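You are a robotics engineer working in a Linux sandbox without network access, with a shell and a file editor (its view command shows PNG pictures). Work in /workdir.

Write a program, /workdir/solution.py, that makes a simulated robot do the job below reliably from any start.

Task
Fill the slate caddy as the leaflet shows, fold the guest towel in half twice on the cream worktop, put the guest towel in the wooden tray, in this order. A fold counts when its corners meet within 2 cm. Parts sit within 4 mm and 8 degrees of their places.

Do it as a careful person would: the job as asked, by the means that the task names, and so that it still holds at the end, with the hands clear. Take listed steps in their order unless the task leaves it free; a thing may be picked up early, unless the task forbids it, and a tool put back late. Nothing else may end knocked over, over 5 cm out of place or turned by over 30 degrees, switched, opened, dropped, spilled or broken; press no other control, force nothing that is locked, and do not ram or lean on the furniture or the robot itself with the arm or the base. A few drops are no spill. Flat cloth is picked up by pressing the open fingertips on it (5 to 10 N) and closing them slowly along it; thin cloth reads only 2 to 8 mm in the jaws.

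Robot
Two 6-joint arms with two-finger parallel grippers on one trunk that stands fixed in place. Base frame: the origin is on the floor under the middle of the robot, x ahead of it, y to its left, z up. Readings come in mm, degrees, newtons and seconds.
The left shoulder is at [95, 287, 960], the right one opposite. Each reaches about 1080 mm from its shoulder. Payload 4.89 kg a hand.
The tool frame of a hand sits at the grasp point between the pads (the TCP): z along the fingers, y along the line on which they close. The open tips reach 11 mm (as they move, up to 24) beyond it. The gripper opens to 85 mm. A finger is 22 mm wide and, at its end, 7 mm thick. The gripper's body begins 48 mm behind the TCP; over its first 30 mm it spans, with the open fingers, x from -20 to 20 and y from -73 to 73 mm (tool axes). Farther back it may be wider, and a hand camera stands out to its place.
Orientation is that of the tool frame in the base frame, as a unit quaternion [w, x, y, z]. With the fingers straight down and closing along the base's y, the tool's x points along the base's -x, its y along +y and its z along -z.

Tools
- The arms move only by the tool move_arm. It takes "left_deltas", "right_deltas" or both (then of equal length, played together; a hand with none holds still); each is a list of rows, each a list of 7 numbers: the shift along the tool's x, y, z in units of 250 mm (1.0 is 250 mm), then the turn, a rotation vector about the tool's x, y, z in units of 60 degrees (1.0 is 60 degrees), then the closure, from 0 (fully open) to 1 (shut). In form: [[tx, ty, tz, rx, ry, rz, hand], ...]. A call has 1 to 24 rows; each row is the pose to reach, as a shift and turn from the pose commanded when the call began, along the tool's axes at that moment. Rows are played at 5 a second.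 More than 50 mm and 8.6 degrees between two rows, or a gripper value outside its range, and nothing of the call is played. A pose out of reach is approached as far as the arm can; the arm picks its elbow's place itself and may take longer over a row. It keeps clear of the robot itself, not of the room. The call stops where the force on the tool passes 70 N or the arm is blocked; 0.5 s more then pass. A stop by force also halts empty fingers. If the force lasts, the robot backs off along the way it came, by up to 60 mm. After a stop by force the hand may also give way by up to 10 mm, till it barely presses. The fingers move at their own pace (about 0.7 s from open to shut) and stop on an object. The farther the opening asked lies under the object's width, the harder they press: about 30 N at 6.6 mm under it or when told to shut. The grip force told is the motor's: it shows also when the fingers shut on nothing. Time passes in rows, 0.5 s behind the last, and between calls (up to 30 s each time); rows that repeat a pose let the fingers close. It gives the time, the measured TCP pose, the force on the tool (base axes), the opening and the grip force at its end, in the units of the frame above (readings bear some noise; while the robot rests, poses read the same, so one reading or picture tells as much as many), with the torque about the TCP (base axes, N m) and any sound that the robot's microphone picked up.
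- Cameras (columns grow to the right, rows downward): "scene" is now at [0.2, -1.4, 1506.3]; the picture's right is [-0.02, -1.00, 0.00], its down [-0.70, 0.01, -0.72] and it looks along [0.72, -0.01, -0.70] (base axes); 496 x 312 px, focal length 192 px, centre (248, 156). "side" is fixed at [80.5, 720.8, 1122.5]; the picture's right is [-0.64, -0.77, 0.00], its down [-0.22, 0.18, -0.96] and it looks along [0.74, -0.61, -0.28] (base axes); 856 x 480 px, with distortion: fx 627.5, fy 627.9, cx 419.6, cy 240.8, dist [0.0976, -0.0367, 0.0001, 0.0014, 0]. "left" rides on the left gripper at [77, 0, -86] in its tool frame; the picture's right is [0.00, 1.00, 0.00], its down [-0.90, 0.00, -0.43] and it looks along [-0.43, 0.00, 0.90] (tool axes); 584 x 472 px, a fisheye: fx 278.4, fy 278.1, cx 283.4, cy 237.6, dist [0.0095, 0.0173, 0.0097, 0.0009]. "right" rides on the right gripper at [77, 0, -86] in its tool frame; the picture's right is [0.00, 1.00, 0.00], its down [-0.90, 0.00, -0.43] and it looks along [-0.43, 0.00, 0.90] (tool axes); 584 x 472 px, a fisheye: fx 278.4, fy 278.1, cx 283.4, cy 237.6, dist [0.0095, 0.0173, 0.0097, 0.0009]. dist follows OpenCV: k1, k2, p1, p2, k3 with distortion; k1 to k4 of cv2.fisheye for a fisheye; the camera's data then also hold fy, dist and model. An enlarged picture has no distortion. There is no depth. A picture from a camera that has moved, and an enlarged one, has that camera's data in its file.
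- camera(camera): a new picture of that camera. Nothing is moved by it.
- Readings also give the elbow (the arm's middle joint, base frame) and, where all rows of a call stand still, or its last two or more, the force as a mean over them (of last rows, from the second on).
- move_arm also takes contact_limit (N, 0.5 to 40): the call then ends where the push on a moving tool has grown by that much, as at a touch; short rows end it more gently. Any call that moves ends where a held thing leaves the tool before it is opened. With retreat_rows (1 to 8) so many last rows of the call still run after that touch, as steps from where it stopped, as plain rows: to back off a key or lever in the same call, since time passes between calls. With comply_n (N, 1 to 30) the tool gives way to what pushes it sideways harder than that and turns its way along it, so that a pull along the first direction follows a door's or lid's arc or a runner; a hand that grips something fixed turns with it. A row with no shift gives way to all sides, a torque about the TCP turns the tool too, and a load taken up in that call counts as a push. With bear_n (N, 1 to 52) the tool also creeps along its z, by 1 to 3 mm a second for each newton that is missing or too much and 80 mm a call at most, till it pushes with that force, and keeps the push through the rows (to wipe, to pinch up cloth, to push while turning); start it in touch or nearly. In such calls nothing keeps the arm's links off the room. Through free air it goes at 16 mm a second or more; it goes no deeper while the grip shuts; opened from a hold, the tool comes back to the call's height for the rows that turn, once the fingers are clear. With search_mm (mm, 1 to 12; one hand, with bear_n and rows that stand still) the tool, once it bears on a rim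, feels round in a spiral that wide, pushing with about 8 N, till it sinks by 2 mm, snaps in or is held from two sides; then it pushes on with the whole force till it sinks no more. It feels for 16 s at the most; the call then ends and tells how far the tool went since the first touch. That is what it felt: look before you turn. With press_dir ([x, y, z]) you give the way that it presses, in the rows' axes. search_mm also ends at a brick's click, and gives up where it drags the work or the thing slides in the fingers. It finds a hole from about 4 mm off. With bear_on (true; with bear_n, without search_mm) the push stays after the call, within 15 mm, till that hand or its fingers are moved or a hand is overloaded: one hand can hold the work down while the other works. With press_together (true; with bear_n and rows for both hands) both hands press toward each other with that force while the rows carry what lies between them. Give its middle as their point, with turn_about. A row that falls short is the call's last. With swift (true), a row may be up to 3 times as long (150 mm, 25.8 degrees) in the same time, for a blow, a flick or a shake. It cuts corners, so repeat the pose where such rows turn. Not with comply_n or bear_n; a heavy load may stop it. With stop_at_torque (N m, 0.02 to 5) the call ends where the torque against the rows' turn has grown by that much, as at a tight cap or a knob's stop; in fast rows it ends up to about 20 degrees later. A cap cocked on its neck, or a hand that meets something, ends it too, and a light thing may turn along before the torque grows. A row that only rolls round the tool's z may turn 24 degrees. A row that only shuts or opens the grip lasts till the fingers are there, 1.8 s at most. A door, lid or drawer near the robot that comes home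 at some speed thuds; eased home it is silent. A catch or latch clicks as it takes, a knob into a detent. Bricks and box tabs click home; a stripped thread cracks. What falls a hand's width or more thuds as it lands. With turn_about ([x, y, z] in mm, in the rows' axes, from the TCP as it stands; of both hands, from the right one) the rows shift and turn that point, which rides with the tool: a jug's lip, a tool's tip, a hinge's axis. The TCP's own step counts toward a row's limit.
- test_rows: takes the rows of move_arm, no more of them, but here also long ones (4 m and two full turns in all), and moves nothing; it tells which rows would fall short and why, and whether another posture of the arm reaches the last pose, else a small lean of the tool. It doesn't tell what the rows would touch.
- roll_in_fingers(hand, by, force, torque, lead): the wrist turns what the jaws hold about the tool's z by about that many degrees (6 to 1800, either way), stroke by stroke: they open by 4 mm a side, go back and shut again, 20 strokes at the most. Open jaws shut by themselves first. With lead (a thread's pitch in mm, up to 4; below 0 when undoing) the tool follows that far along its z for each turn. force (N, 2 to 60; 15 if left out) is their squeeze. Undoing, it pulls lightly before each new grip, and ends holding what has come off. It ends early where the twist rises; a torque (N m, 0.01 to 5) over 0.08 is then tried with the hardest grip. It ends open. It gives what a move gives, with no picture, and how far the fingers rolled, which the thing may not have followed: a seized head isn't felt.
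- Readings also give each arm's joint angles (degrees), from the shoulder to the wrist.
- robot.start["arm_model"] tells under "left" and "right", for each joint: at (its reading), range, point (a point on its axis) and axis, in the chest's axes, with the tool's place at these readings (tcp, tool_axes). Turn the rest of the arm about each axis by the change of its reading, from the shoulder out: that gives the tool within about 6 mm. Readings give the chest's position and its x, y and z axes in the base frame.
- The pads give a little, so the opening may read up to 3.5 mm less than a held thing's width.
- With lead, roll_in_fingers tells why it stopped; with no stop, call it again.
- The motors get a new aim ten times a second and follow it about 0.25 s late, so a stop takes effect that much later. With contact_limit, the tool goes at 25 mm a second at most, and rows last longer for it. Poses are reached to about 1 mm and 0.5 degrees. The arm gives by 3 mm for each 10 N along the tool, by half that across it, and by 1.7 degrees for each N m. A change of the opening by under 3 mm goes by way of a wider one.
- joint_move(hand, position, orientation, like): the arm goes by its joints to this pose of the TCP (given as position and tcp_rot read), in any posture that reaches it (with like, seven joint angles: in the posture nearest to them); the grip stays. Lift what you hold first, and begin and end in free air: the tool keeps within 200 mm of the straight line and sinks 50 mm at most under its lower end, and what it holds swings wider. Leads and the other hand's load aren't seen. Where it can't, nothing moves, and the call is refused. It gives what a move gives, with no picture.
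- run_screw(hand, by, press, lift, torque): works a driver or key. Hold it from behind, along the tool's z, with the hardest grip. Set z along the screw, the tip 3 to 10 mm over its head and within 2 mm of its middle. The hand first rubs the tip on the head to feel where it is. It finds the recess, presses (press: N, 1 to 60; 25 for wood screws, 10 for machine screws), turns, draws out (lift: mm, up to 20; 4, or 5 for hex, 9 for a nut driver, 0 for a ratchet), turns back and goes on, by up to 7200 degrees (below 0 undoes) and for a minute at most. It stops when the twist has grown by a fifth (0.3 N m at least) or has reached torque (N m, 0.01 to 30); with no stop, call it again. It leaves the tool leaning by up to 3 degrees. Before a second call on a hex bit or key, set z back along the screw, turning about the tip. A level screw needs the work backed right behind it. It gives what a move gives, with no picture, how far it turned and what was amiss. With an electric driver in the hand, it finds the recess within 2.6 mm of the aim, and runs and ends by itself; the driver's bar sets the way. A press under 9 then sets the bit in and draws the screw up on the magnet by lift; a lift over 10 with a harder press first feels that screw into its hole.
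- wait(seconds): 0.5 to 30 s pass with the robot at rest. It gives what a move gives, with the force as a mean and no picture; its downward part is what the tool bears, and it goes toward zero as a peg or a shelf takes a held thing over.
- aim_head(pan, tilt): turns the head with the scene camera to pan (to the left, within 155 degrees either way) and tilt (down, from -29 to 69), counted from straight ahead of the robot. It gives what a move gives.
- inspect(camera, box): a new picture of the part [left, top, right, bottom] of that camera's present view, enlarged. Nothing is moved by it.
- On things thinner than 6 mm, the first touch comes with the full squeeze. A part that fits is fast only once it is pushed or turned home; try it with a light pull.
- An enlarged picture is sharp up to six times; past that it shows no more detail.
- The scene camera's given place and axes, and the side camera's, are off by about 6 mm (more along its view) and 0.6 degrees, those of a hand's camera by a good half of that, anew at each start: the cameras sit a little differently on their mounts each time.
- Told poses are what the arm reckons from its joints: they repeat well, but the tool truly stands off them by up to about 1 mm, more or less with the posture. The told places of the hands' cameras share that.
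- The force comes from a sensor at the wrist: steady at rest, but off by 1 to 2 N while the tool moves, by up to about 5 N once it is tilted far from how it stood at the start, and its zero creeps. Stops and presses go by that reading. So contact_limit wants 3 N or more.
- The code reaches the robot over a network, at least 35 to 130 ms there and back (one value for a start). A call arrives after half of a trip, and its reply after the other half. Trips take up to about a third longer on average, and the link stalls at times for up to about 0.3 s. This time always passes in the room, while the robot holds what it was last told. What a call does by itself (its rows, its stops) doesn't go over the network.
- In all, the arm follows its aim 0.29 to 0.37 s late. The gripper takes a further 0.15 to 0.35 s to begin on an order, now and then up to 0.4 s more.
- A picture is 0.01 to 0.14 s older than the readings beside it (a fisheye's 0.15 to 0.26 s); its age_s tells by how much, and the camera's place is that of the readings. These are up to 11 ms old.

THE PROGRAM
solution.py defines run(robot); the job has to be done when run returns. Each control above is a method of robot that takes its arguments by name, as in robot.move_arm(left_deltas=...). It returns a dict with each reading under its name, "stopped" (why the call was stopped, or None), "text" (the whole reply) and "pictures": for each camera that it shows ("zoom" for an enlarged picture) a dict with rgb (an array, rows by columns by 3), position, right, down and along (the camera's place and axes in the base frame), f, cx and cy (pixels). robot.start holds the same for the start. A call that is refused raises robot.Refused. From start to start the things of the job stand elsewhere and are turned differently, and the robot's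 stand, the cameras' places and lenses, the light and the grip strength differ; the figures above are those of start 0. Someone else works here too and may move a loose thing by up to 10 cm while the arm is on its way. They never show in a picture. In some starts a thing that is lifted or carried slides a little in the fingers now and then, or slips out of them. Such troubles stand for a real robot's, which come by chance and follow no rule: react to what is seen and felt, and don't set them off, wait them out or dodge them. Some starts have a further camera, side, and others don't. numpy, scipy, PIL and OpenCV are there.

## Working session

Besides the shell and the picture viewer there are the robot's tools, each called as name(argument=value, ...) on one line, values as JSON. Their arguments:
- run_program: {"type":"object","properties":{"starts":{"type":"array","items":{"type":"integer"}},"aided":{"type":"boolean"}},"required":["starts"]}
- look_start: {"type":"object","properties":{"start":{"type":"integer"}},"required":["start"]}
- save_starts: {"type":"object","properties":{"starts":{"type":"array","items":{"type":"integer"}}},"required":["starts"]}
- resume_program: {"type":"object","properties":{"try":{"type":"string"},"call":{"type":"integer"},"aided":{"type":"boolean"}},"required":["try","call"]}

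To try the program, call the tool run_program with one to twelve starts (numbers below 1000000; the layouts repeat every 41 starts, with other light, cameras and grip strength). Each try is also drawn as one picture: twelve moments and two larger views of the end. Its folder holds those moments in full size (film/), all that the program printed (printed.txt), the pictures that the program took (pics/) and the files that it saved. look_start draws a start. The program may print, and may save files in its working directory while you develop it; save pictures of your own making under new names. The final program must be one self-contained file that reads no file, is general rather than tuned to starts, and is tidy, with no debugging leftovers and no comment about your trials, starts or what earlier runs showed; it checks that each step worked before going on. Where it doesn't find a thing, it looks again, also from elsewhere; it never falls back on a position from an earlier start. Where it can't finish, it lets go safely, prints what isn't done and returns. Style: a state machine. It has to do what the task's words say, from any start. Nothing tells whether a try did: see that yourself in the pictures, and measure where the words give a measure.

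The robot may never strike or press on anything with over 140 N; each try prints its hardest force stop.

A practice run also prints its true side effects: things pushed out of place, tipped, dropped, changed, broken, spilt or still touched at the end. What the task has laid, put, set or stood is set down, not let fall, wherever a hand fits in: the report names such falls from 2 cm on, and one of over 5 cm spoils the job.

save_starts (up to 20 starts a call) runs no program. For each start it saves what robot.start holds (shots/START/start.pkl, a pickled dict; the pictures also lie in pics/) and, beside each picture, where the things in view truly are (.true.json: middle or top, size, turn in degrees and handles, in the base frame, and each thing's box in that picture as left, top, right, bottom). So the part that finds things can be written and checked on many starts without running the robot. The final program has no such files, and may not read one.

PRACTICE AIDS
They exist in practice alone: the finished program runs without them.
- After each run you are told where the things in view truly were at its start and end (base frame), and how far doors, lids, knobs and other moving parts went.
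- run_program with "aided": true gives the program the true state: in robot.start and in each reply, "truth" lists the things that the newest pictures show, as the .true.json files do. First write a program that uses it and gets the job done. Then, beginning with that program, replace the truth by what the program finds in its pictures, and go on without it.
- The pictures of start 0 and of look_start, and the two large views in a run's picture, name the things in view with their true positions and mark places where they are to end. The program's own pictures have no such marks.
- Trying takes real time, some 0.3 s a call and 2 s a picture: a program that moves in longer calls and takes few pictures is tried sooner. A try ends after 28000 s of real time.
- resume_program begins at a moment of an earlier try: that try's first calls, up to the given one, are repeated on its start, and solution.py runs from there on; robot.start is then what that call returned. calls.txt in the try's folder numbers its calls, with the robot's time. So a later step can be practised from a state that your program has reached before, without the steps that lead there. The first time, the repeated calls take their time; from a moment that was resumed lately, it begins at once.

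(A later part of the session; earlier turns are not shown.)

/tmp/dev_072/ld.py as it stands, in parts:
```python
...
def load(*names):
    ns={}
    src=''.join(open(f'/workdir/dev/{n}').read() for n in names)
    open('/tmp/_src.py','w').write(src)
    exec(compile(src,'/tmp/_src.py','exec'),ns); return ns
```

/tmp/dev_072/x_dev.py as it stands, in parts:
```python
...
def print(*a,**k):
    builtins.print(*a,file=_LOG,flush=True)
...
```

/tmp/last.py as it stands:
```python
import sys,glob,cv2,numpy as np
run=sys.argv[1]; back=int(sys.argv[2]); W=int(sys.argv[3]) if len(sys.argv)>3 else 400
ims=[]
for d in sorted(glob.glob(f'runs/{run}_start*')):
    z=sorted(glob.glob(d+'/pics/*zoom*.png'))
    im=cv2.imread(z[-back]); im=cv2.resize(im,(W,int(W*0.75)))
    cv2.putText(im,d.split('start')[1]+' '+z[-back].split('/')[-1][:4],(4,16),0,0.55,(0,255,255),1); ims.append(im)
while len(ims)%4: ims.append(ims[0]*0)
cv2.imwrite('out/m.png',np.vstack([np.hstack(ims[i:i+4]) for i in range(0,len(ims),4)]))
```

run_program(starts=[150,151,152,153,154,155,156,157,158,159,160,161])

```text
start 150: the program ran to its end; ended at 650 s after 381 calls; force stops 0; side effects: none; picture: runs/078_start150/film.png
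truly, at the start (base frame, mm): slate caddy middle [800.0, 205.0, 753.0], turned -90.0 degrees; mini shampoo middle [746.0, 324.0, 780.0], turned -166.0 degrees; mini conditioner middle [667.0, 375.0, 780.0], turned -2.0 degrees; mini lotion middle [820.0, 63.0, 780.0], turned 173.0 degrees; mini shower gel middle [656.0, 326.0, 780.0], turned 58.0 degrees; guest soap middle [864.0, 289.0, 770.0], turned -125.0 degrees; dental kit middle [898.0, 353.0, 782.0], turned 147.0 degrees; guest towel middle [839.0, -161.0, 762.0], its own corners [[864.0, -79.0, 743.0], [795.0, -195.0, 743.0], [790.0, -284.0, 749.0], [896.0, -115.0, 745.0]], 25% lying open; cream worktop top [955.0, -100.0, 740.0], turned -90.0 degrees; towel tray top [770.0, -435.0, 746.0], turned -90.0 degrees
truly, at the end (base frame, mm): slate caddy middle [797.0, 206.0, 753.0], turned -90.0 degrees; mini shampoo middle [688.0, 206.0, 786.0], turned -166.0 degrees; mini conditioner middle [732.0, 206.0, 786.0], turned 82.0 degrees; mini lotion middle [775.0, 205.0, 786.0], turned -171.0 degrees; mini shower gel middle [819.0, 206.0, 786.0], turned 13.0 degrees; guest soap middle [863.0, 206.0, 776.0], turned -90.0 degrees; dental kit middle [908.0, 205.0, 788.0], turned 90.0 degrees; guest towel middle [772.0, -427.0, 759.0], its own corners [[673.0, -369.0, 755.0], [666.0, -371.0, 749.0], [667.0, -373.0, 767.0], [670.0, -364.0, 762.0]], 27% lying open; cream worktop top [955.0, -100.0, 740.0], turned -90.0 degrees; towel tray top [770.0, -435.0, 746.0], turned -90.0 degrees
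carry_part: stopped in row 8 (left hand): the held thing left the tool; the commanded pose is now the measured one

start 151: the program ran to its end; ended at 495 s after 282 calls; force stops 0; side effects: none; picture: runs/078_start151/film.png
truly, at the start (base frame, mm): slate caddy middle [799.0, 212.0, 753.0], turned -112.0 degrees; mini shampoo middle [758.0, 428.0, 780.0], turned -93.0 degrees; mini conditioner middle [681.0, 429.0, 780.0], turned 13.0 degrees; mini lotion middle [950.0, 510.0, 780.0], turned -163.0 degrees; mini shower gel middle [651.0, 376.0, 780.0], turned -128.0 degrees; guest soap middle [702.0, 324.0, 770.0], turned -13.0 degrees; dental kit middle [909.0, 383.0, 782.0], turned 115.0 degrees; guest towel middle [794.0, -16.0, 761.0], its own corners [[830.0, 69.0, 743.0], [746.0, -40.0, 743.0], [725.0, -128.0, 750.0], [876.0, 27.0, 744.0]], 26% lying open; cream worktop top [955.0, 0.0, 740.0], turned -90.0 degrees; towel tray top [770.0, -335.0, 746.0], turned -90.0 degrees; wooden tray middle [770.0, -335.0, 751.0], turned -90.0 degrees
truly, at the end (base frame, mm): slate caddy middle [799.0, 212.0, 753.0], turned -112.0 degrees; mini shampoo middle [697.0, 252.0, 786.0], turned -114.0 degrees; mini conditioner middle [739.0, 237.0, 786.0], turned -9.0 degrees; mini lotion middle [779.0, 220.0, 786.0], turned 176.0 degrees; mini shower gel middle [819.0, 203.0, 786.0], turned -150.0 degrees; guest soap middle [859.0, 187.0, 776.0], turned -112.0 degrees; dental kit middle [902.0, 170.0, 788.0], turned 69.0 degrees; guest towel middle [771.0, -329.0, 759.0], its own corners [[671.0, -267.0, 755.0], [666.0, -273.0, 749.0], [669.0, -269.0, 767.0], [671.0, -261.0, 761.0]], 27% lying open; cream worktop top [955.0, 0.0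, 740.0], turned -90.0 degrees; towel tray top [770.0, -335.0, 746.0], turned -90.0 degrees

start 152: the program ran to its end; ended at 606 s after 350 calls; force stops 0; side effects: none; picture: runs/078_start152/film.png
truly, at the start (base frame, mm): slate caddy middle [813.0, 102.0, 753.0], turned 89.0 degrees; mini shampoo middle [736.0, 273.0, 780.0], turned -59.0 degrees; mini conditioner middle [812.0, 180.0, 780.0], turned 40.0 degrees; mini lotion middle [735.0, 380.0, 780.0], turned 100.0 degrees; mini shower gel middle [668.0, 431.0, 780.0], turned 96.0 degrees; guest soap middle [904.0, 338.0, 770.0], turned 27.0 degrees; dental kit middle [887.0, 226.0, 782.0], turned 152.0 degrees; guest towel middle [794.0, -116.0, 761.0], its own corners [[830.0, -31.0, 743.0], [746.0, -140.0, 743.0], [725.0, -228.0, 750.0], [876.0, -73.0, 744.0]], 26% lying open; cream worktop top [955.0, -100.0, 740.0], turned -90.0 degrees; towel tray top [770.0, -435.0, 746.0], turned -90.0 degrees; wooden tray middle [770.0, -435.0, 751.0], turned -90.0 degrees
truly, at the end (base frame, mm): slate caddy middle [813.0, 102.0, 753.0], turned 89.0 degrees; mini shampoo middle [923.0, 100.0, 786.0], turned -75.0 degrees; mini conditioner middle [880.0, 101.0, 786.0], turned 39.0 degrees; mini lotion middle [836.0, 102.0, 786.0], turned 66.0 degrees; mini shower gel middle [792.0, 103.0, 786.0], turned 64.0 degrees; guest soap middle [748.0, 104.0, 776.0], turned 89.0 degrees; dental kit middle [703.0, 105.0, 788.0], turned 89.0 degrees; guest towel middle [768.0, -432.0, 758.0], its own corners [[661.0, -379.0, 768.0], [666.0, -367.0, 762.0], [671.0, -366.0, 755.0], [666.0, -370.0, 750.0]], 27% lying open; cream worktop top [955.0, -100.0, 740.0], turned -90.0 degrees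; towel tray top [770.0, -435.0, 746.0], turned -90.0 degrees

start 153: the program ran to its end; ended at 814 s after 473 calls; force stops 0; side effects: none; picture: runs/078_start153/film.png
truly, at the start (base frame, mm): slate caddy middle [816.0, 180.0, 753.0], turned 70.0 degrees; mini shampoo middle [966.0, 303.0, 780.0], turned 111.0 degrees; mini conditioner middle [704.0, 318.0, 780.0], turned -164.0 degrees; mini lotion middle [781.0, 323.0, 780.0], turned -74.0 degrees; mini shower gel middle [831.0, 401.0, 780.0], turned -109.0 degrees; guest soap middle [806.0, 467.0, 770.0], turned -117.0 degrees; dental kit middle [633.0, 349.0, 782.0], turned 15.0 degrees; guest towel middle [758.0, -168.0, 762.0], its own corners [[793.0, -88.0, 743.0], [707.0, -191.0, 743.0], [683.0, -272.0, 748.0], [833.0, -129.0, 744.0]], 26% lying open; cream worktop top [955.0, -100.0, 740.0], turned -90.0 degrees; towel tray top [770.0, -435.0, 746.0], turned -90.0 degrees; wooden tray middle [770.0, -435.0, 751.0], turned -90.0 degrees
truly, at the end (base frame, mm): slate caddy middle [819.0, 180.0, 753.0], turned 69.0 degrees; mini shampoo middle [922.0, 141.0, 786.0], turned 104.0 degrees; mini conditioner middle [881.0, 156.0, 786.0], turned -174.0 degrees; mini lotion middle [840.0, 172.0, 786.0], turned -80.0 degrees; mini shower gel middle [799.0, 187.0, 786.0], turned -129.0 degrees; guest soap middle [759.0, 203.0, 776.0], turned -111.0 degrees; dental kit middle [715.0, 218.0, 788.0], turned 69.0 degrees; guest towel middle [768.0, -430.0, 758.0], its own corners [[670.0, -362.0, 755.0], [666.0, -367.0, 749.0], [667.0, -372.0, 768.0], [667.0, -361.0, 762.0]], 27% lying open; cream worktop top [955.0, -100.0, 740.0], turned -90.0 degrees; towel tray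 top [770.0, -435.0, 746.0], turned -90.0 degrees

start 154: the program ran to its end; ended at 1932 s after 1166 calls; force stops 0; side effects: none; picture: runs/078_start154/film.png
truly, at the start (base frame, mm): slate caddy middle [833.0, 166.0, 753.0], turned -93.0 degrees; mini shampoo middle [963.0, 251.0, 780.0], turned 110.0 degrees; mini conditioner middle [762.0, 365.0, 780.0], turned 85.0 degrees; mini lotion middle [724.0, 456.0, 780.0], turned -58.0 degrees; mini shower gel middle [816.0, 473.0, 780.0], turned -16.0 degrees; guest soap middle [668.0, -29.0, 770.0], turned -131.0 degrees; dental kit middle [857.0, 252.0, 782.0], turned 11.0 degrees; guest towel middle [853.0, -162.0, 762.0], its own corners [[872.0, -77.0, 743.0], [810.0, -197.0, 743.0], [810.0, -289.0, 759.0], [910.0, -109.0, 745.0]], 26% lying open; cream worktop top [955.0, -100.0, 740.0], turned -90.0 degrees; towel tray top [770.0, -435.0, 746.0], turned -90.0 degrees; wooden tray middle [770.0, -435.0, 751.0], turned -90.0 degrees
truly, at the end (base frame, mm): slate caddy middle [833.0, 166.0, 753.0], turned -93.0 degrees; mini shampoo middle [724.0, 173.0, 786.0], turned 107.0 degrees; mini conditioner middle [768.0, 170.0, 786.0], turned 81.0 degrees; mini lotion middle [812.0, 168.0, 786.0], turned -76.0 degrees; mini shower gel middle [855.0, 165.0, 786.0], turned -34.0 degrees; guest soap middle [898.0, 163.0, 776.0], turned -94.0 degrees; dental kit middle [944.0, 160.0, 788.0], turned 86.0 degrees; guest towel middle [770.0, -430.0, 759.0], its own corners [[674.0, -364.0, 771.0], [668.0, -366.0, 762.0], [670.0, -369.0, 756.0], [666.0, -371.0, 750.0]], 26% lying open; cream worktop top [955.0, -100.0, 740.0], turned -90.0 degrees; towel tray top [770.0, -435.0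, 746.0], turned -90.0 degrees
slide_hem: stopped in row 2 (right hand): the held thing left the tool; the commanded pose is now the measured one

start 155: the program ran to its end; ended at 459 s after 271 calls; force stops 0; side effects: none; picture: runs/078_start155/film.png
truly, at the start (base frame, mm): slate caddy middle [770.0, 177.0, 753.0], turned -92.0 degrees; mini shampoo middle [716.0, 263.0, 780.0], turned -134.0 degrees; mini conditioner middle [885.0, 283.0, 780.0], turned 155.0 degrees; mini lotion middle [930.0, 103.0, 780.0], turned -143.0 degrees; mini shower gel middle [783.0, 282.0, 780.0], turned -104.0 degrees; guest soap middle [698.0, 401.0, 770.0], turned 64.0 degrees; dental kit middle [790.0, 385.0, 782.0], turned -134.0 degrees; guest towel middle [739.0, -110.0, 761.0], its own corners [[788.0, -34.0, 743.0], [686.0, -124.0, 743.0], [650.0, -208.0, 748.0], [822.0, -82.0, 744.0]], 26% lying open; cream worktop top [955.0, -100.0, 740.0], turned -90.0 degrees; towel tray top [770.0, -435.0, 746.0], turned -90.0 degrees
truly, at the end (base frame, mm): slate caddy middle [768.0, 177.0, 753.0], turned -91.0 degrees; mini shampoo middle [659.0, 180.0, 786.0], turned -151.0 degrees; mini conditioner middle [702.0, 178.0, 786.0], turned 139.0 degrees; mini lotion middle [746.0, 177.0, 786.0], turned -144.0 degrees; mini shower gel middle [790.0, 176.0, 786.0], turned -105.0 degrees; guest soap middle [832.0, 176.0, 776.0], turned 89.0 degrees; dental kit middle [879.0, 175.0, 788.0], turned -91.0 degrees; guest towel middle [770.0, -431.0, 758.0], its own corners [[673.0, -369.0, 755.0], [667.0, -371.0, 749.0], [664.0, -378.0, 767.0], [670.0, -367.0, 761.0]], 27% lying open; cream worktop top [955.0, -100.0, 740.0], turned -90.0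 degrees; towel tray top [770.0, -435.0, 746.0], turned -90.0 degrees

start 156: the program ran to its end; ended at 516 s after 286 calls; force stops 0; side effects: none; picture: runs/078_start156/film.png
truly, at the start (base frame, mm): slate caddy middle [865.0, 250.0, 753.0], turned -85.0 degrees; mini shampoo middle [781.0, 453.0, 780.0], turned 115.0 degrees; mini conditioner middle [769.0, 70.0, 780.0], turned -31.0 degrees; mini lotion middle [776.0, 146.0, 780.0], turned -9.0 degrees; mini shower gel middle [936.0, 355.0, 780.0], turned 176.0 degrees; guest soap middle [868.0, 430.0, 770.0], turned -156.0 degrees; dental kit middle [808.0, 390.0, 782.0], turned -166.0 degrees; guest towel middle [870.0, -55.0, 762.0], its own corners [[890.0, 27.0, 743.0], [831.0, -94.0, 743.0], [830.0, -177.0, 747.0], [937.0, 4.0, 744.0]], 26% lying open; cream worktop top [1005.0, -50.0, 740.0], turned -90.0 degrees; towel tray top [820.0, -385.0, 746.0], turned -90.0 degrees; wooden tray middle [820.0, -385.0, 751.0], turned -90.0 degrees
truly, at the end (base frame, mm): slate caddy middle [865.0, 250.0, 753.0], turned -85.0 degrees; mini shampoo middle [756.0, 241.0, 786.0], turned 90.0 degrees; mini conditioner middle [800.0, 244.0, 786.0], turned -26.0 degrees; mini lotion middle [844.0, 248.0, 786.0], turned 11.0 degrees; mini shower gel middle [888.0, 251.0, 786.0], turned 180.0 degrees; guest soap middle [930.0, 255.0, 776.0], turned -86.0 degrees; dental kit middle [976.0, 258.0, 788.0], turned -87.0 degrees; guest towel middle [825.0, -380.0, 759.0], its own corners [[724.0, -330.0, 755.0], [718.0, -332.0, 749.0], [721.0, -327.0, 766.0], [725.0, -319.0, 760.0]], 26% lying open; cream worktop top [1005.0, -50.0, 740.0], turned -90.0 degrees; towel tray top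 [820.0, -385.0, 746.0], turned -90.0 degrees

start 157: the program ran to its end; ended at 493 s after 287 calls; force stops 0; side effects: none; picture: runs/078_start157/film.png
truly, at the start (base frame, mm): slate caddy middle [802.0, 391.0, 753.0], turned 89.0 degrees; mini shampoo middle [750.0, 512.0, 780.0], turned 83.0 degrees; mini conditioner middle [871.0, 488.0, 780.0], turned 133.0 degrees; mini lotion middle [698.0, 464.0, 780.0], turned -98.0 degrees; mini shower gel middle [680.0, 633.0, 780.0], turned -6.0 degrees; guest soap middle [870.0, 238.0, 770.0], turned -37.0 degrees; dental kit middle [883.0, 574.0, 782.0], turned -167.0 degrees; guest towel middle [860.0, 46.0, 762.0], its own corners [[901.0, 128.0, 743.0], [808.0, 24.0, 743.0], [783.0, -58.0, 749.0], [942.0, 80.0, 744.0]], 26% lying open; cream worktop top [955.0, 100.0, 740.0], turned -90.0 degrees; towel tray top [770.0, -235.0, 746.0], turned -90.0 degrees; wooden tray middle [770.0, -235.0, 751.0], turned -90.0 degrees
truly, at the end (base frame, mm): slate caddy middle [804.0, 390.0, 753.0], turned 89.0 degrees; mini shampoo middle [914.0, 388.0, 786.0], turned 82.0 degrees; mini conditioner middle [870.0, 390.0, 786.0], turned 132.0 degrees; mini lotion middle [826.0, 390.0, 786.0], turned -114.0 degrees; mini shower gel middle [782.0, 390.0, 786.0], turned -21.0 degrees; guest soap middle [740.0, 391.0, 776.0], turned -90.0 degrees; dental kit middle [693.0, 392.0, 788.0], turned 89.0 degrees; guest towel middle [775.0, -231.0, 759.0], its own corners [[671.0, -180.0, 755.0], [667.0, -183.0, 749.0], [669.0, -179.0, 767.0], [671.0, -172.0, 761.0]], 27% lying open; cream worktop top [955.0, 100.0, 740.0], turned -90.0 degrees; towel tray top [770.0, -235.0, 746.0], turned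 -90.0 degrees

start 158: the program ran to its end; ended at 647 s after 399 calls; force stops 0; side effects: none; picture: runs/078_start158/film.png
truly, at the start (base frame, mm): slate caddy middle [770.0, 275.0, 753.0], turned -90.0 degrees; mini shampoo middle [759.0, 347.0, 780.0], turned 3.0 degrees; mini conditioner middle [737.0, 428.0, 780.0], turned -171.0 degrees; mini lotion middle [740.0, 485.0, 780.0], turned 6.0 degrees; mini shower gel middle [802.0, 210.0, 780.0], turned -65.0 degrees; guest soap middle [782.0, 135.0, 770.0], turned 1.0 degrees; dental kit middle [894.0, 336.0, 782.0], turned -96.0 degrees; guest towel middle [777.0, -33.0, 763.0], its own corners [[789.0, 52.0, 743.0], [739.0, -72.0, 743.0], [757.0, -175.0, 756.0], [833.0, 28.0, 744.0]], 25% lying open; cream worktop top [955.0, 0.0, 740.0], turned -90.0 degrees; towel tray top [770.0, -335.0, 746.0], turned -90.0 degrees; wooden tray middle [770.0, -335.0, 751.0], turned -90.0 degrees
truly, at the end (base frame, mm): slate caddy middle [767.0, 276.0, 753.0], turned -90.0 degrees; mini shampoo middle [656.0, 276.0, 786.0], turned -27.0 degrees; mini conditioner middle [701.0, 276.0, 786.0], turned 174.0 degrees; mini lotion middle [746.0, 276.0, 786.0], turned -38.0 degrees; mini shower gel middle [789.0, 276.0, 786.0], turned -66.0 degrees; guest soap middle [832.0, 276.0, 776.0], turned 90.0 degrees; dental kit middle [878.0, 277.0, 788.0], turned -91.0 degrees; guest towel middle [771.0, -333.0, 758.0], its own corners [[670.0, -271.0, 755.0], [667.0, -273.0, 749.0], [664.0, -281.0, 767.0], [669.0, -270.0, 761.0]], 26% lying open; cream worktop top [955.0, 0.0, 740.0], turned -90.0 degrees; towel tray top [770.0, -335.0, 746.0], turned -90.0 degrees

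start 159: the program ran to its end; ended at 516 s after 300 calls; force stops 0; side effects: none; picture: runs/078_start159/film.png
truly, at the start (base frame, mm): slate caddy middle [773.0, 243.0, 753.0], turned 92.0 degrees; mini shampoo middle [717.0, 436.0, 780.0], turned 140.0 degrees; mini conditioner middle [743.0, 522.0, 780.0], turned 175.0 degrees; mini lotion middle [814.0, 436.0, 780.0], turned -38.0 degrees; mini shower gel middle [761.0, 612.0, 780.0], turned -86.0 degrees; guest soap middle [927.0, 340.0, 770.0], turned -162.0 degrees; dental kit middle [963.0, 547.0, 782.0], turned 5.0 degrees; guest towel middle [759.0, 0.0, 761.0], its own corners [[821.0, 61.0, 743.0], [706.0, -6.0, 743.0], [659.0, -82.0, 746.0], [856.0, 8.0, 743.0]], 26% lying open; cream worktop top [955.0, 50.0, 740.0], turned -90.0 degrees; towel tray top [770.0, -285.0, 746.0], turned -90.0 degrees
truly, at the end (base frame, mm): slate caddy middle [773.0, 243.0, 753.0], turned 92.0 degrees; mini shampoo middle [883.0, 246.0, 786.0], turned 126.0 degrees; mini conditioner middle [839.0, 245.0, 786.0], turned 162.0 degrees; mini lotion middle [795.0, 244.0, 786.0], turned -52.0 degrees; mini shower gel middle [750.0, 241.0, 786.0], turned -115.0 degrees; guest soap middle [708.0, 241.0, 776.0], turned -89.0 degrees; dental kit middle [662.0, 240.0, 788.0], turned 91.0 degrees; guest towel middle [770.0, -281.0, 758.0], its own corners [[671.0, -218.0, 755.0], [666.0, -224.0, 749.0], [669.0, -221.0, 767.0], [669.0, -215.0, 761.0]], 26% lying open; cream worktop top [955.0, 50.0, 740.0], turned -90.0 degrees; towel tray top [770.0, -285.0, 746.0], turned -90.0 degrees

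start 160: the program ran to its end; ended at 481 s after 288 calls; force stops 0; side effects: none; picture: runs/078_start160/film.png
truly, at the start (base frame, mm): slate caddy middle [775.0, 200.0, 753.0], turned -90.0 degrees; mini shampoo middle [861.0, 311.0, 780.0], turned -77.0 degrees; mini conditioner middle [785.0, 378.0, 780.0], turned -44.0 degrees; mini lotion middle [720.0, 379.0, 780.0], turned -69.0 degrees; mini shower gel middle [675.0, 460.0, 780.0], turned -113.0 degrees; guest soap middle [870.0, 46.0, 770.0], turned -109.0 degrees; dental kit middle [720.0, 266.0, 782.0], turned -160.0 degrees; guest towel middle [822.0, -151.0, 762.0], its own corners [[820.0, -61.0, 743.0], [789.0, -195.0, 743.0], [819.0, -293.0, 761.0], [874.0, -84.0, 744.0]], 25% lying open; cream worktop top [955.0, -100.0, 740.0], turned -90.0 degrees; towel tray top [770.0, -435.0, 746.0], turned -90.0 degrees; wooden tray middle [770.0, -435.0, 751.0], turned -90.0 degrees
truly, at the end (base frame, mm): slate caddy middle [775.0, 200.0, 753.0], turned -90.0 degrees; mini shampoo middle [666.0, 201.0, 786.0], turned -78.0 degrees; mini conditioner middle [710.0, 201.0, 786.0], turned -44.0 degrees; mini lotion middle [753.0, 200.0, 786.0], turned -85.0 degrees; mini shower gel middle [798.0, 200.0, 786.0], turned -129.0 degrees; guest soap middle [840.0, 200.0, 776.0], turned -90.0 degrees; dental kit middle [886.0, 200.0, 788.0], turned -90.0 degrees; guest towel middle [770.0, -430.0, 758.0], its own corners [[675.0, -365.0, 755.0], [667.0, -370.0, 749.0], [667.0, -373.0, 767.0], [670.0, -363.0, 761.0]], 26% lying open; cream worktop top [955.0, -100.0, 740.0], turned -90.0 degrees; towel tray top [770.0, -435.0, 746.0], turned -90.0 degrees

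start 161: the program ran to its end; ended at 495 s after 295 calls; force stops 0; side effects: none; picture: runs/078_start161/film.png
truly, at the start (base frame, mm): slate caddy middle [789.0, 105.0, 753.0], turned -78.0 degrees; mini shampoo middle [708.0, 423.0, 780.0], turned -170.0 degrees; mini conditioner middle [961.0, 247.0, 780.0], turned -119.0 degrees; mini lotion middle [636.0, 421.0, 780.0], turned 137.0 degrees; mini shower gel middle [624.0, 243.0, 780.0], turned -99.0 degrees; guest soap middle [957.0, 341.0, 770.0], turned 125.0 degrees; dental kit middle [779.0, 358.0, 782.0], turned 59.0 degrees; guest towel middle [771.0, -101.0, 761.0], its own corners [[840.0, -42.0, 743.0], [719.0, -101.0, 743.0], [663.0, -173.0, 748.0], [870.0, -101.0, 743.0]], 26% lying open; cream worktop top [955.0, -100.0, 740.0], turned -90.0 degrees; towel tray top [770.0, -435.0, 746.0], turned -90.0 degrees; wooden tray middle [770.0, -435.0, 751.0], turned -90.0 degrees
truly, at the end (base frame, mm): slate caddy middle [789.0, 105.0, 753.0], turned -78.0 degrees; mini shampoo middle [682.0, 81.0, 786.0], turned 156.0 degrees; mini conditioner middle [725.0, 92.0, 786.0], turned -137.0 degrees; mini lotion middle [768.0, 101.0, 786.0], turned 105.0 degrees; mini shower gel middle [810.0, 111.0, 786.0], turned -102.0 degrees; guest soap middle [852.0, 119.0, 776.0], turned 102.0 degrees; dental kit middle [897.0, 128.0, 788.0], turned 102.0 degrees; guest towel middle [771.0, -430.0, 758.0], its own corners [[671.0, -373.0, 755.0], [666.0, -375.0, 749.0], [666.0, -377.0, 768.0], [669.0, -367.0, 761.0]], 26% lying open; cream worktop top [955.0, -100.0, 740.0], turned -90.0 degrees; towel tray top [770.0, -435.0, 746.0], turned -90.0 degrees
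```

```bash
cd /workdir; cat > /tmp/d78.py <<'E'
D={
150:((797,206),-90,[(688,206),(732,206),(775,205),(819,206),(863,206),(908,205)],(-90,90),(772,-427),[[673,-369,755],[666,-371,749],[667,-373,767],[670,-364,762]],(770,-435)),
151:((799,212),-112,[(697,252),(739,237),(779,220),(819,203),(859,187),(902,170)],(-112,69),(771,-329),[[671,-267,755],[666,-273,749],[669,-269,767],[671,-261,761]],(770,-335)),
152:((813,102),89,[(923,100),(880,101),(836,102),(792,103),(748,104),(703,105)],(89,89),(768,-432),[[661,-379,768],[666,-367,762],[671,-366,755],[666,-370,750]],(770,-435)),
153:((819,180),69,[(922,141),(881,156),(840,172),(799,187),(759,203),(715,218)],(-111,69),(768,-430),[[670,-362,755],[666,-367,749],[667,-372,768],[667,-361,762]],(770,-435)),
154:((833,166),-93,[(724,173),(768,170),(812,168),(855,165),(898,163),(944,160)],(-94,86),(770,-430),[[674,-364,771],[668,-366,762],[670,-369,756],[666,-371,750]],(770,-435)),
155:((768,177),-91,[(659,180),(702,178),(746,177),(790,176),(832,176),(879,175)],(89,-91),(770,-431),[[673,-369,755],[667,-371,749],[664,-378,767],[670,-367,761]],(770,-435)),
156:((865,250),-85,[(756,241),(800,244),(844,248),(888,251),(930,255),(976,258)],(-86,-87),(825,-380),[[724,-330,755],[718,-332,749],[721,-327,766],[725,-319,760]],(820,-385)),
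157:((804,390),89,[(914,388),(870,390),(826,390),(782,390),(740,391),(693,392)],(-90,89),(775,-231),[[671,-180,755],[667,-183,749],[669,-179,767],[671,-172,761]],(770,-235)),
158:((767,276),-90,[(656,276),(701,276),(746,276),(789,276),(832,276),(878,277)],(90,-91),(771,-333),[[670,-271,755],[667,-273,749],[664,-281,767],[669,-270,761]],(770,-335)),
159:((773,243),92,[(883,246),(839,245),(795,244),(750,241),(708,241),(662,240)],(-89,91),(770,-281),[[671,-218,755],[666,-224,749],[669,-221,767],[669,-215,761]],(770,-285)),
160:((775,200),-90,[(666,201),(710,201),(753,200),(798,200),(840,200),(886,200)],(-90,-90),(770,-430),[[675,-365,755],[667,-370,749],[667,-373,767],[670,-363,761]],(770,-435)),
161:((789,105),-78,[(682,81),(725,92),(768,101),(810,111),(852,119),(897,128)],(102,102),(771,-430),[[671,-373,755],[666,-375,749],[666,-377,768],[669,-367,761]],(770,-435)),
}
E
(echo "import numpy as np, itertools"; cat /tmp/d78.py; sed -n '/^L={}/,$p' /tmp/meas.py) > /tmp/meas3.py; python3 /tmp/meas3.py | sed 's/neighbours.*towel-tray/ tray/' | tail -12; python3 /tmp/last.py 078 4 300; cp out/m.png out/trays.png; cat /tmp/mo.py; ls runs/078_start154/pics | grep -c zoom.png
```

```text
150 part off 2.0 turn 0 corners level 9.5 3D 18.1  tray [2 8]
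151 part off 1.3 turn 1 corners level 13.0 3D 18.7  tray [1 6]
152 part off 1.3 turn 0 corners level 16.4 3D 20.9  tray [-2  3]
153 part off 1.9 turn 0 corners level 11.0 3D 19.7  tray [-2  5]
154 part off 1.5 turn 1 corners level 10.6 3D 23.5  tray [0 5]
155 part off 1.5 turn 0 corners level 12.7 3D 19.5  tray [0 4]
156 part off 2.1 turn 2 corners level 14.8 3D 18.4  tray [5 5]
157 part off 1.2 turn 1 corners level 11.7 3D 18.5  tray [5 4]
158 part off 1.4 turn 1 corners level 12.1 3D 19.9  tray [1 2]
159 part off 1.6 turn 1 corners level 9.5 3D 18.5  tray [0 4]
160 part off 1.4 turn 0 corners level 11.3 3D 18.2  tray [0 5]
161 part off 1.5 turn 0 corners level 10.4 3D 19.1  tray [1 5]
import sys,glob,os
from PIL import Image, ImageDraw
d,lo,hi,cols,w=sys.argv[1],*map(int,sys.argv[2:6])
kind=sys.argv[6] if len(sys.argv)>6 else 'zoom'
import json
fs=[f for f in sorted(glob.glob(f'/workdir/runs/{d}/pics/*_{kind}.png')) if lo<=int(os.path.basename(f)[:3])<=hi]
if kind=='zoom':
    ns={int(os.path.basename(f)[:3]):json.load(open(f[:-3]+'json'))['f'] for f in fs}
    keep=[]
    for f in fs:
        n=int(os.path.basename(f)[:3]); 
        if sum(abs(ns.get(n+k,0)-ns[n])<3 for k in(-1,1))==0: keep.append(f)
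    fs=keep
ims=[Image.open(f).convert('RGB') for f in fs]; h=int(w*ims[0].height/ims[0].width)
m=Image.new('RGB',(cols*w,-(-len(ims)//cols)*h))
for k,(f,i) in enumerate(zip(fs,ims)):
    i=i.resize((w,h)); ImageDraw.Draw(i).text((3,3),os.path.basename(f)[:3],fill=(255,255,0)); m.paste(i,(k%cols*w,k//cols*h))
m.save('/workdir/out/m.png'); print(len(fs),m.size)
184
```

View /workdir/out/trays.png

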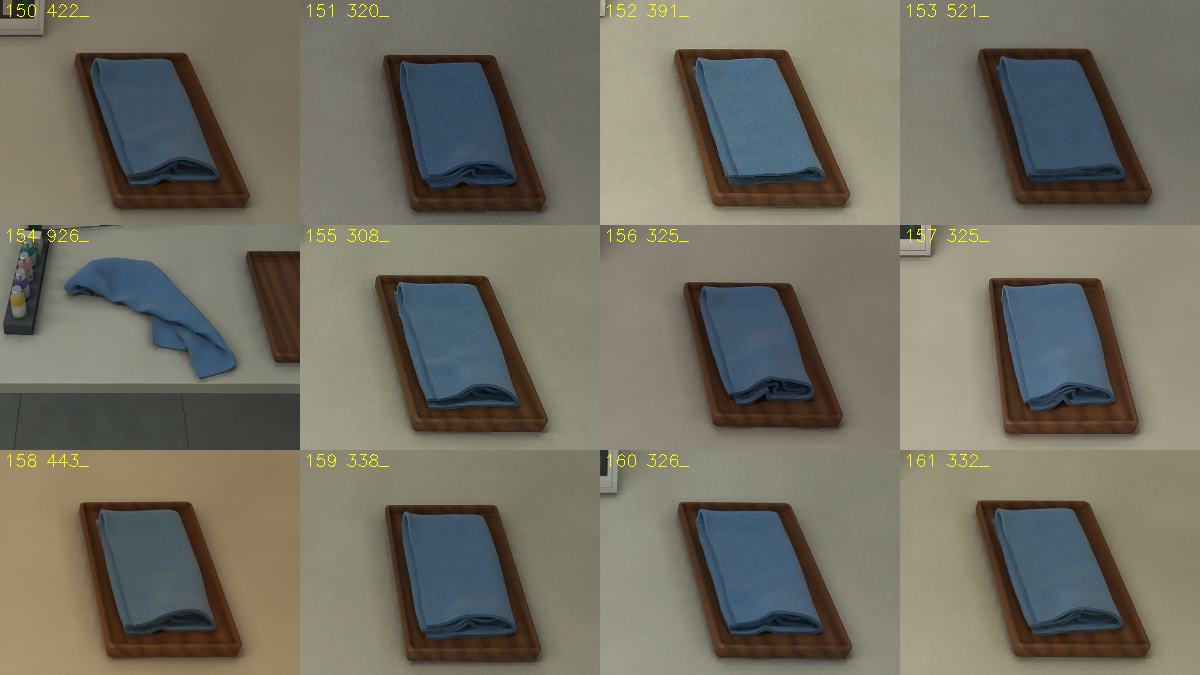

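View /workdir/runs/078_start154/film.png

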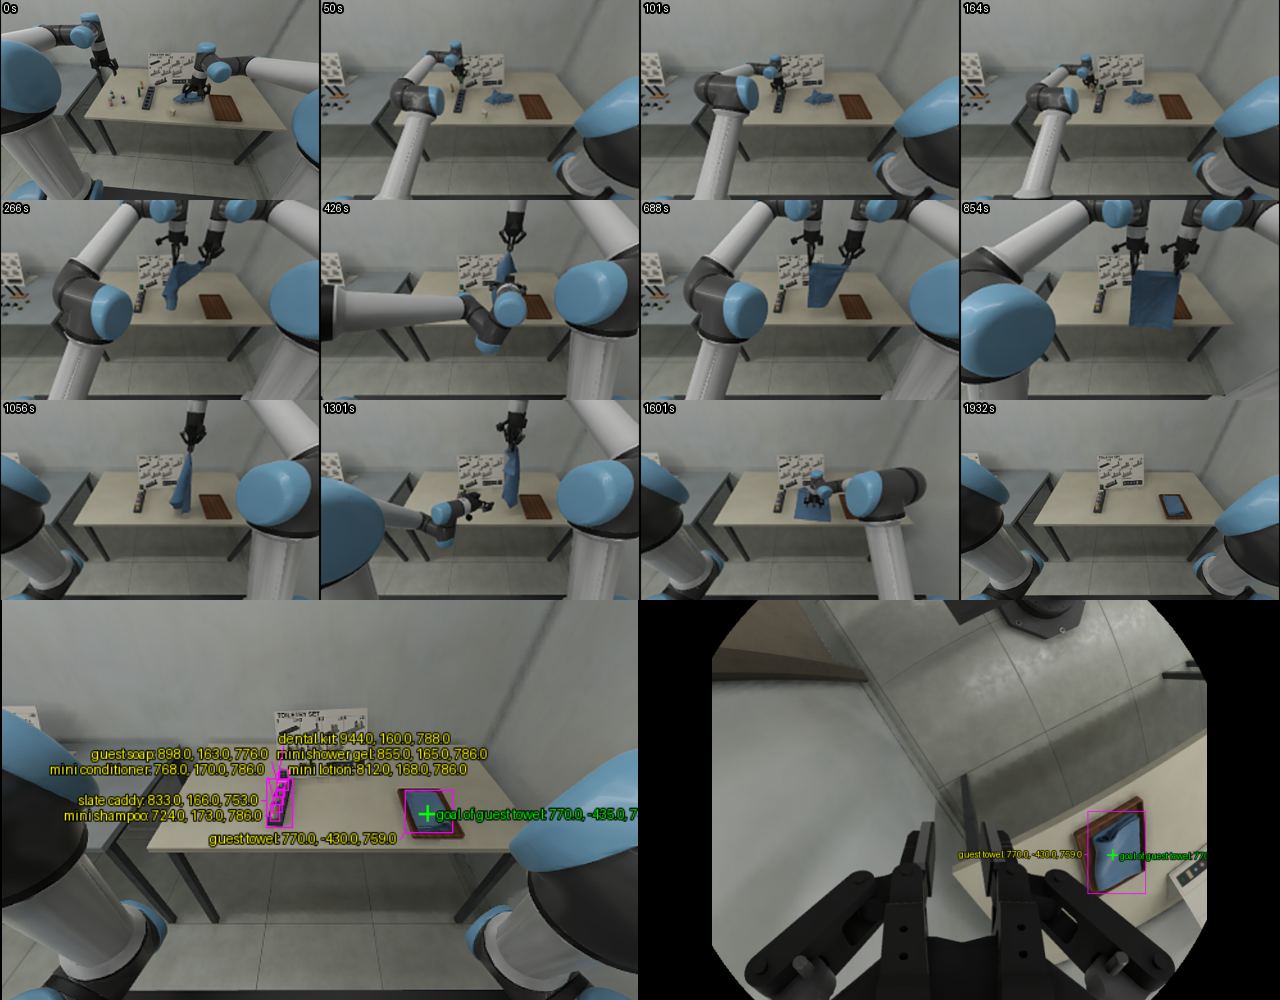

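```bash
cd /workdir; python3 - <<'E'
import glob,os,json,cv2,numpy as np
fs=sorted(glob.glob('runs/078_start154/pics/*_zoom.png'),key=lambda f:int(os.path.basename(f).split('_')[0]))
N=lambda f:int(os.path.basename(f).split('_')[0]); F={N(f):json.load(open(f[:-3]+'json'))['f'] for f in fs}
keep=[f for f in fs if N(f)>200 and not any(abs(F.get(N(f)+k,0)-F[N(f)])<3 for k in(-1,1))]
keep+= sorted(glob.glob('runs/078_start150/pics/*_left.png'))[5:17]
ims=[]
for f in keep:
    im=cv2.resize(cv2.imread(f),(140,105)); cv2.putText(im,str(N(f))+('' if '154' in f.split('/')[1] else ' s150'),(2,11),0,0.38,(0,255,255),1); ims.append(im)
while len(ims)%10: ims.append(ims[0]*0)
cv2.imwrite('out/m.png',np.vstack([np.hstack(ims[i:i+10]) for i in range(0,len(ims),10)])); print(len(keep))
E
```

```text
71
```

View /workdir/out/m.png

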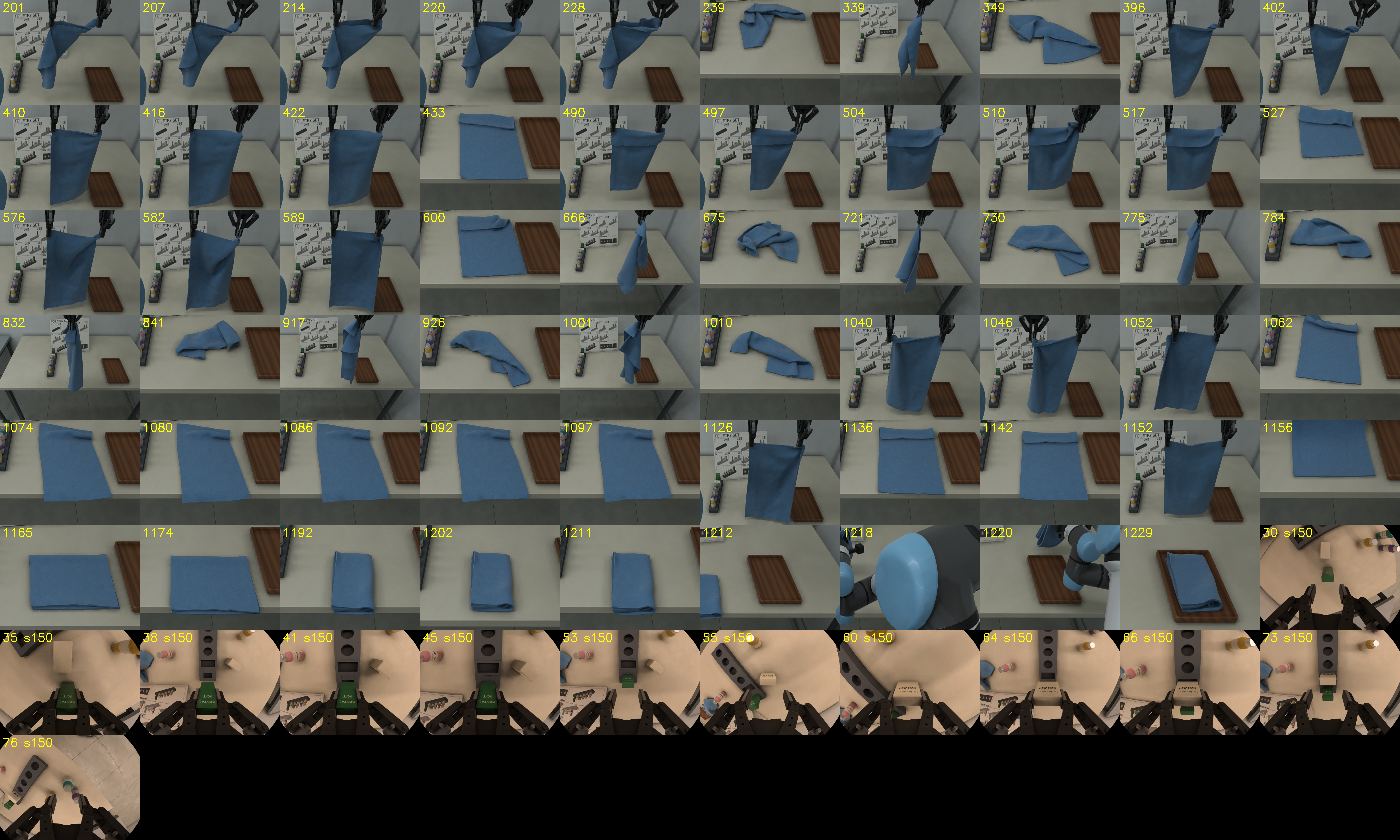

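```bash
cd /workdir && md5sum solution.py /tmp/final_D.py && python3 -c "import ast;ast.parse(open('solution.py').read());print('ok')" && wc -l solution.py && grep -nE "open\(|pickle|truth|imwrite|np\.load|np\.save" solution.py | head
```

```text
3126125a35f0f87181ad9626453fccea  solution.py
3126125a35f0f87181ad9626453fccea  /tmp/final_D.py
ok
2637 solution.py
```

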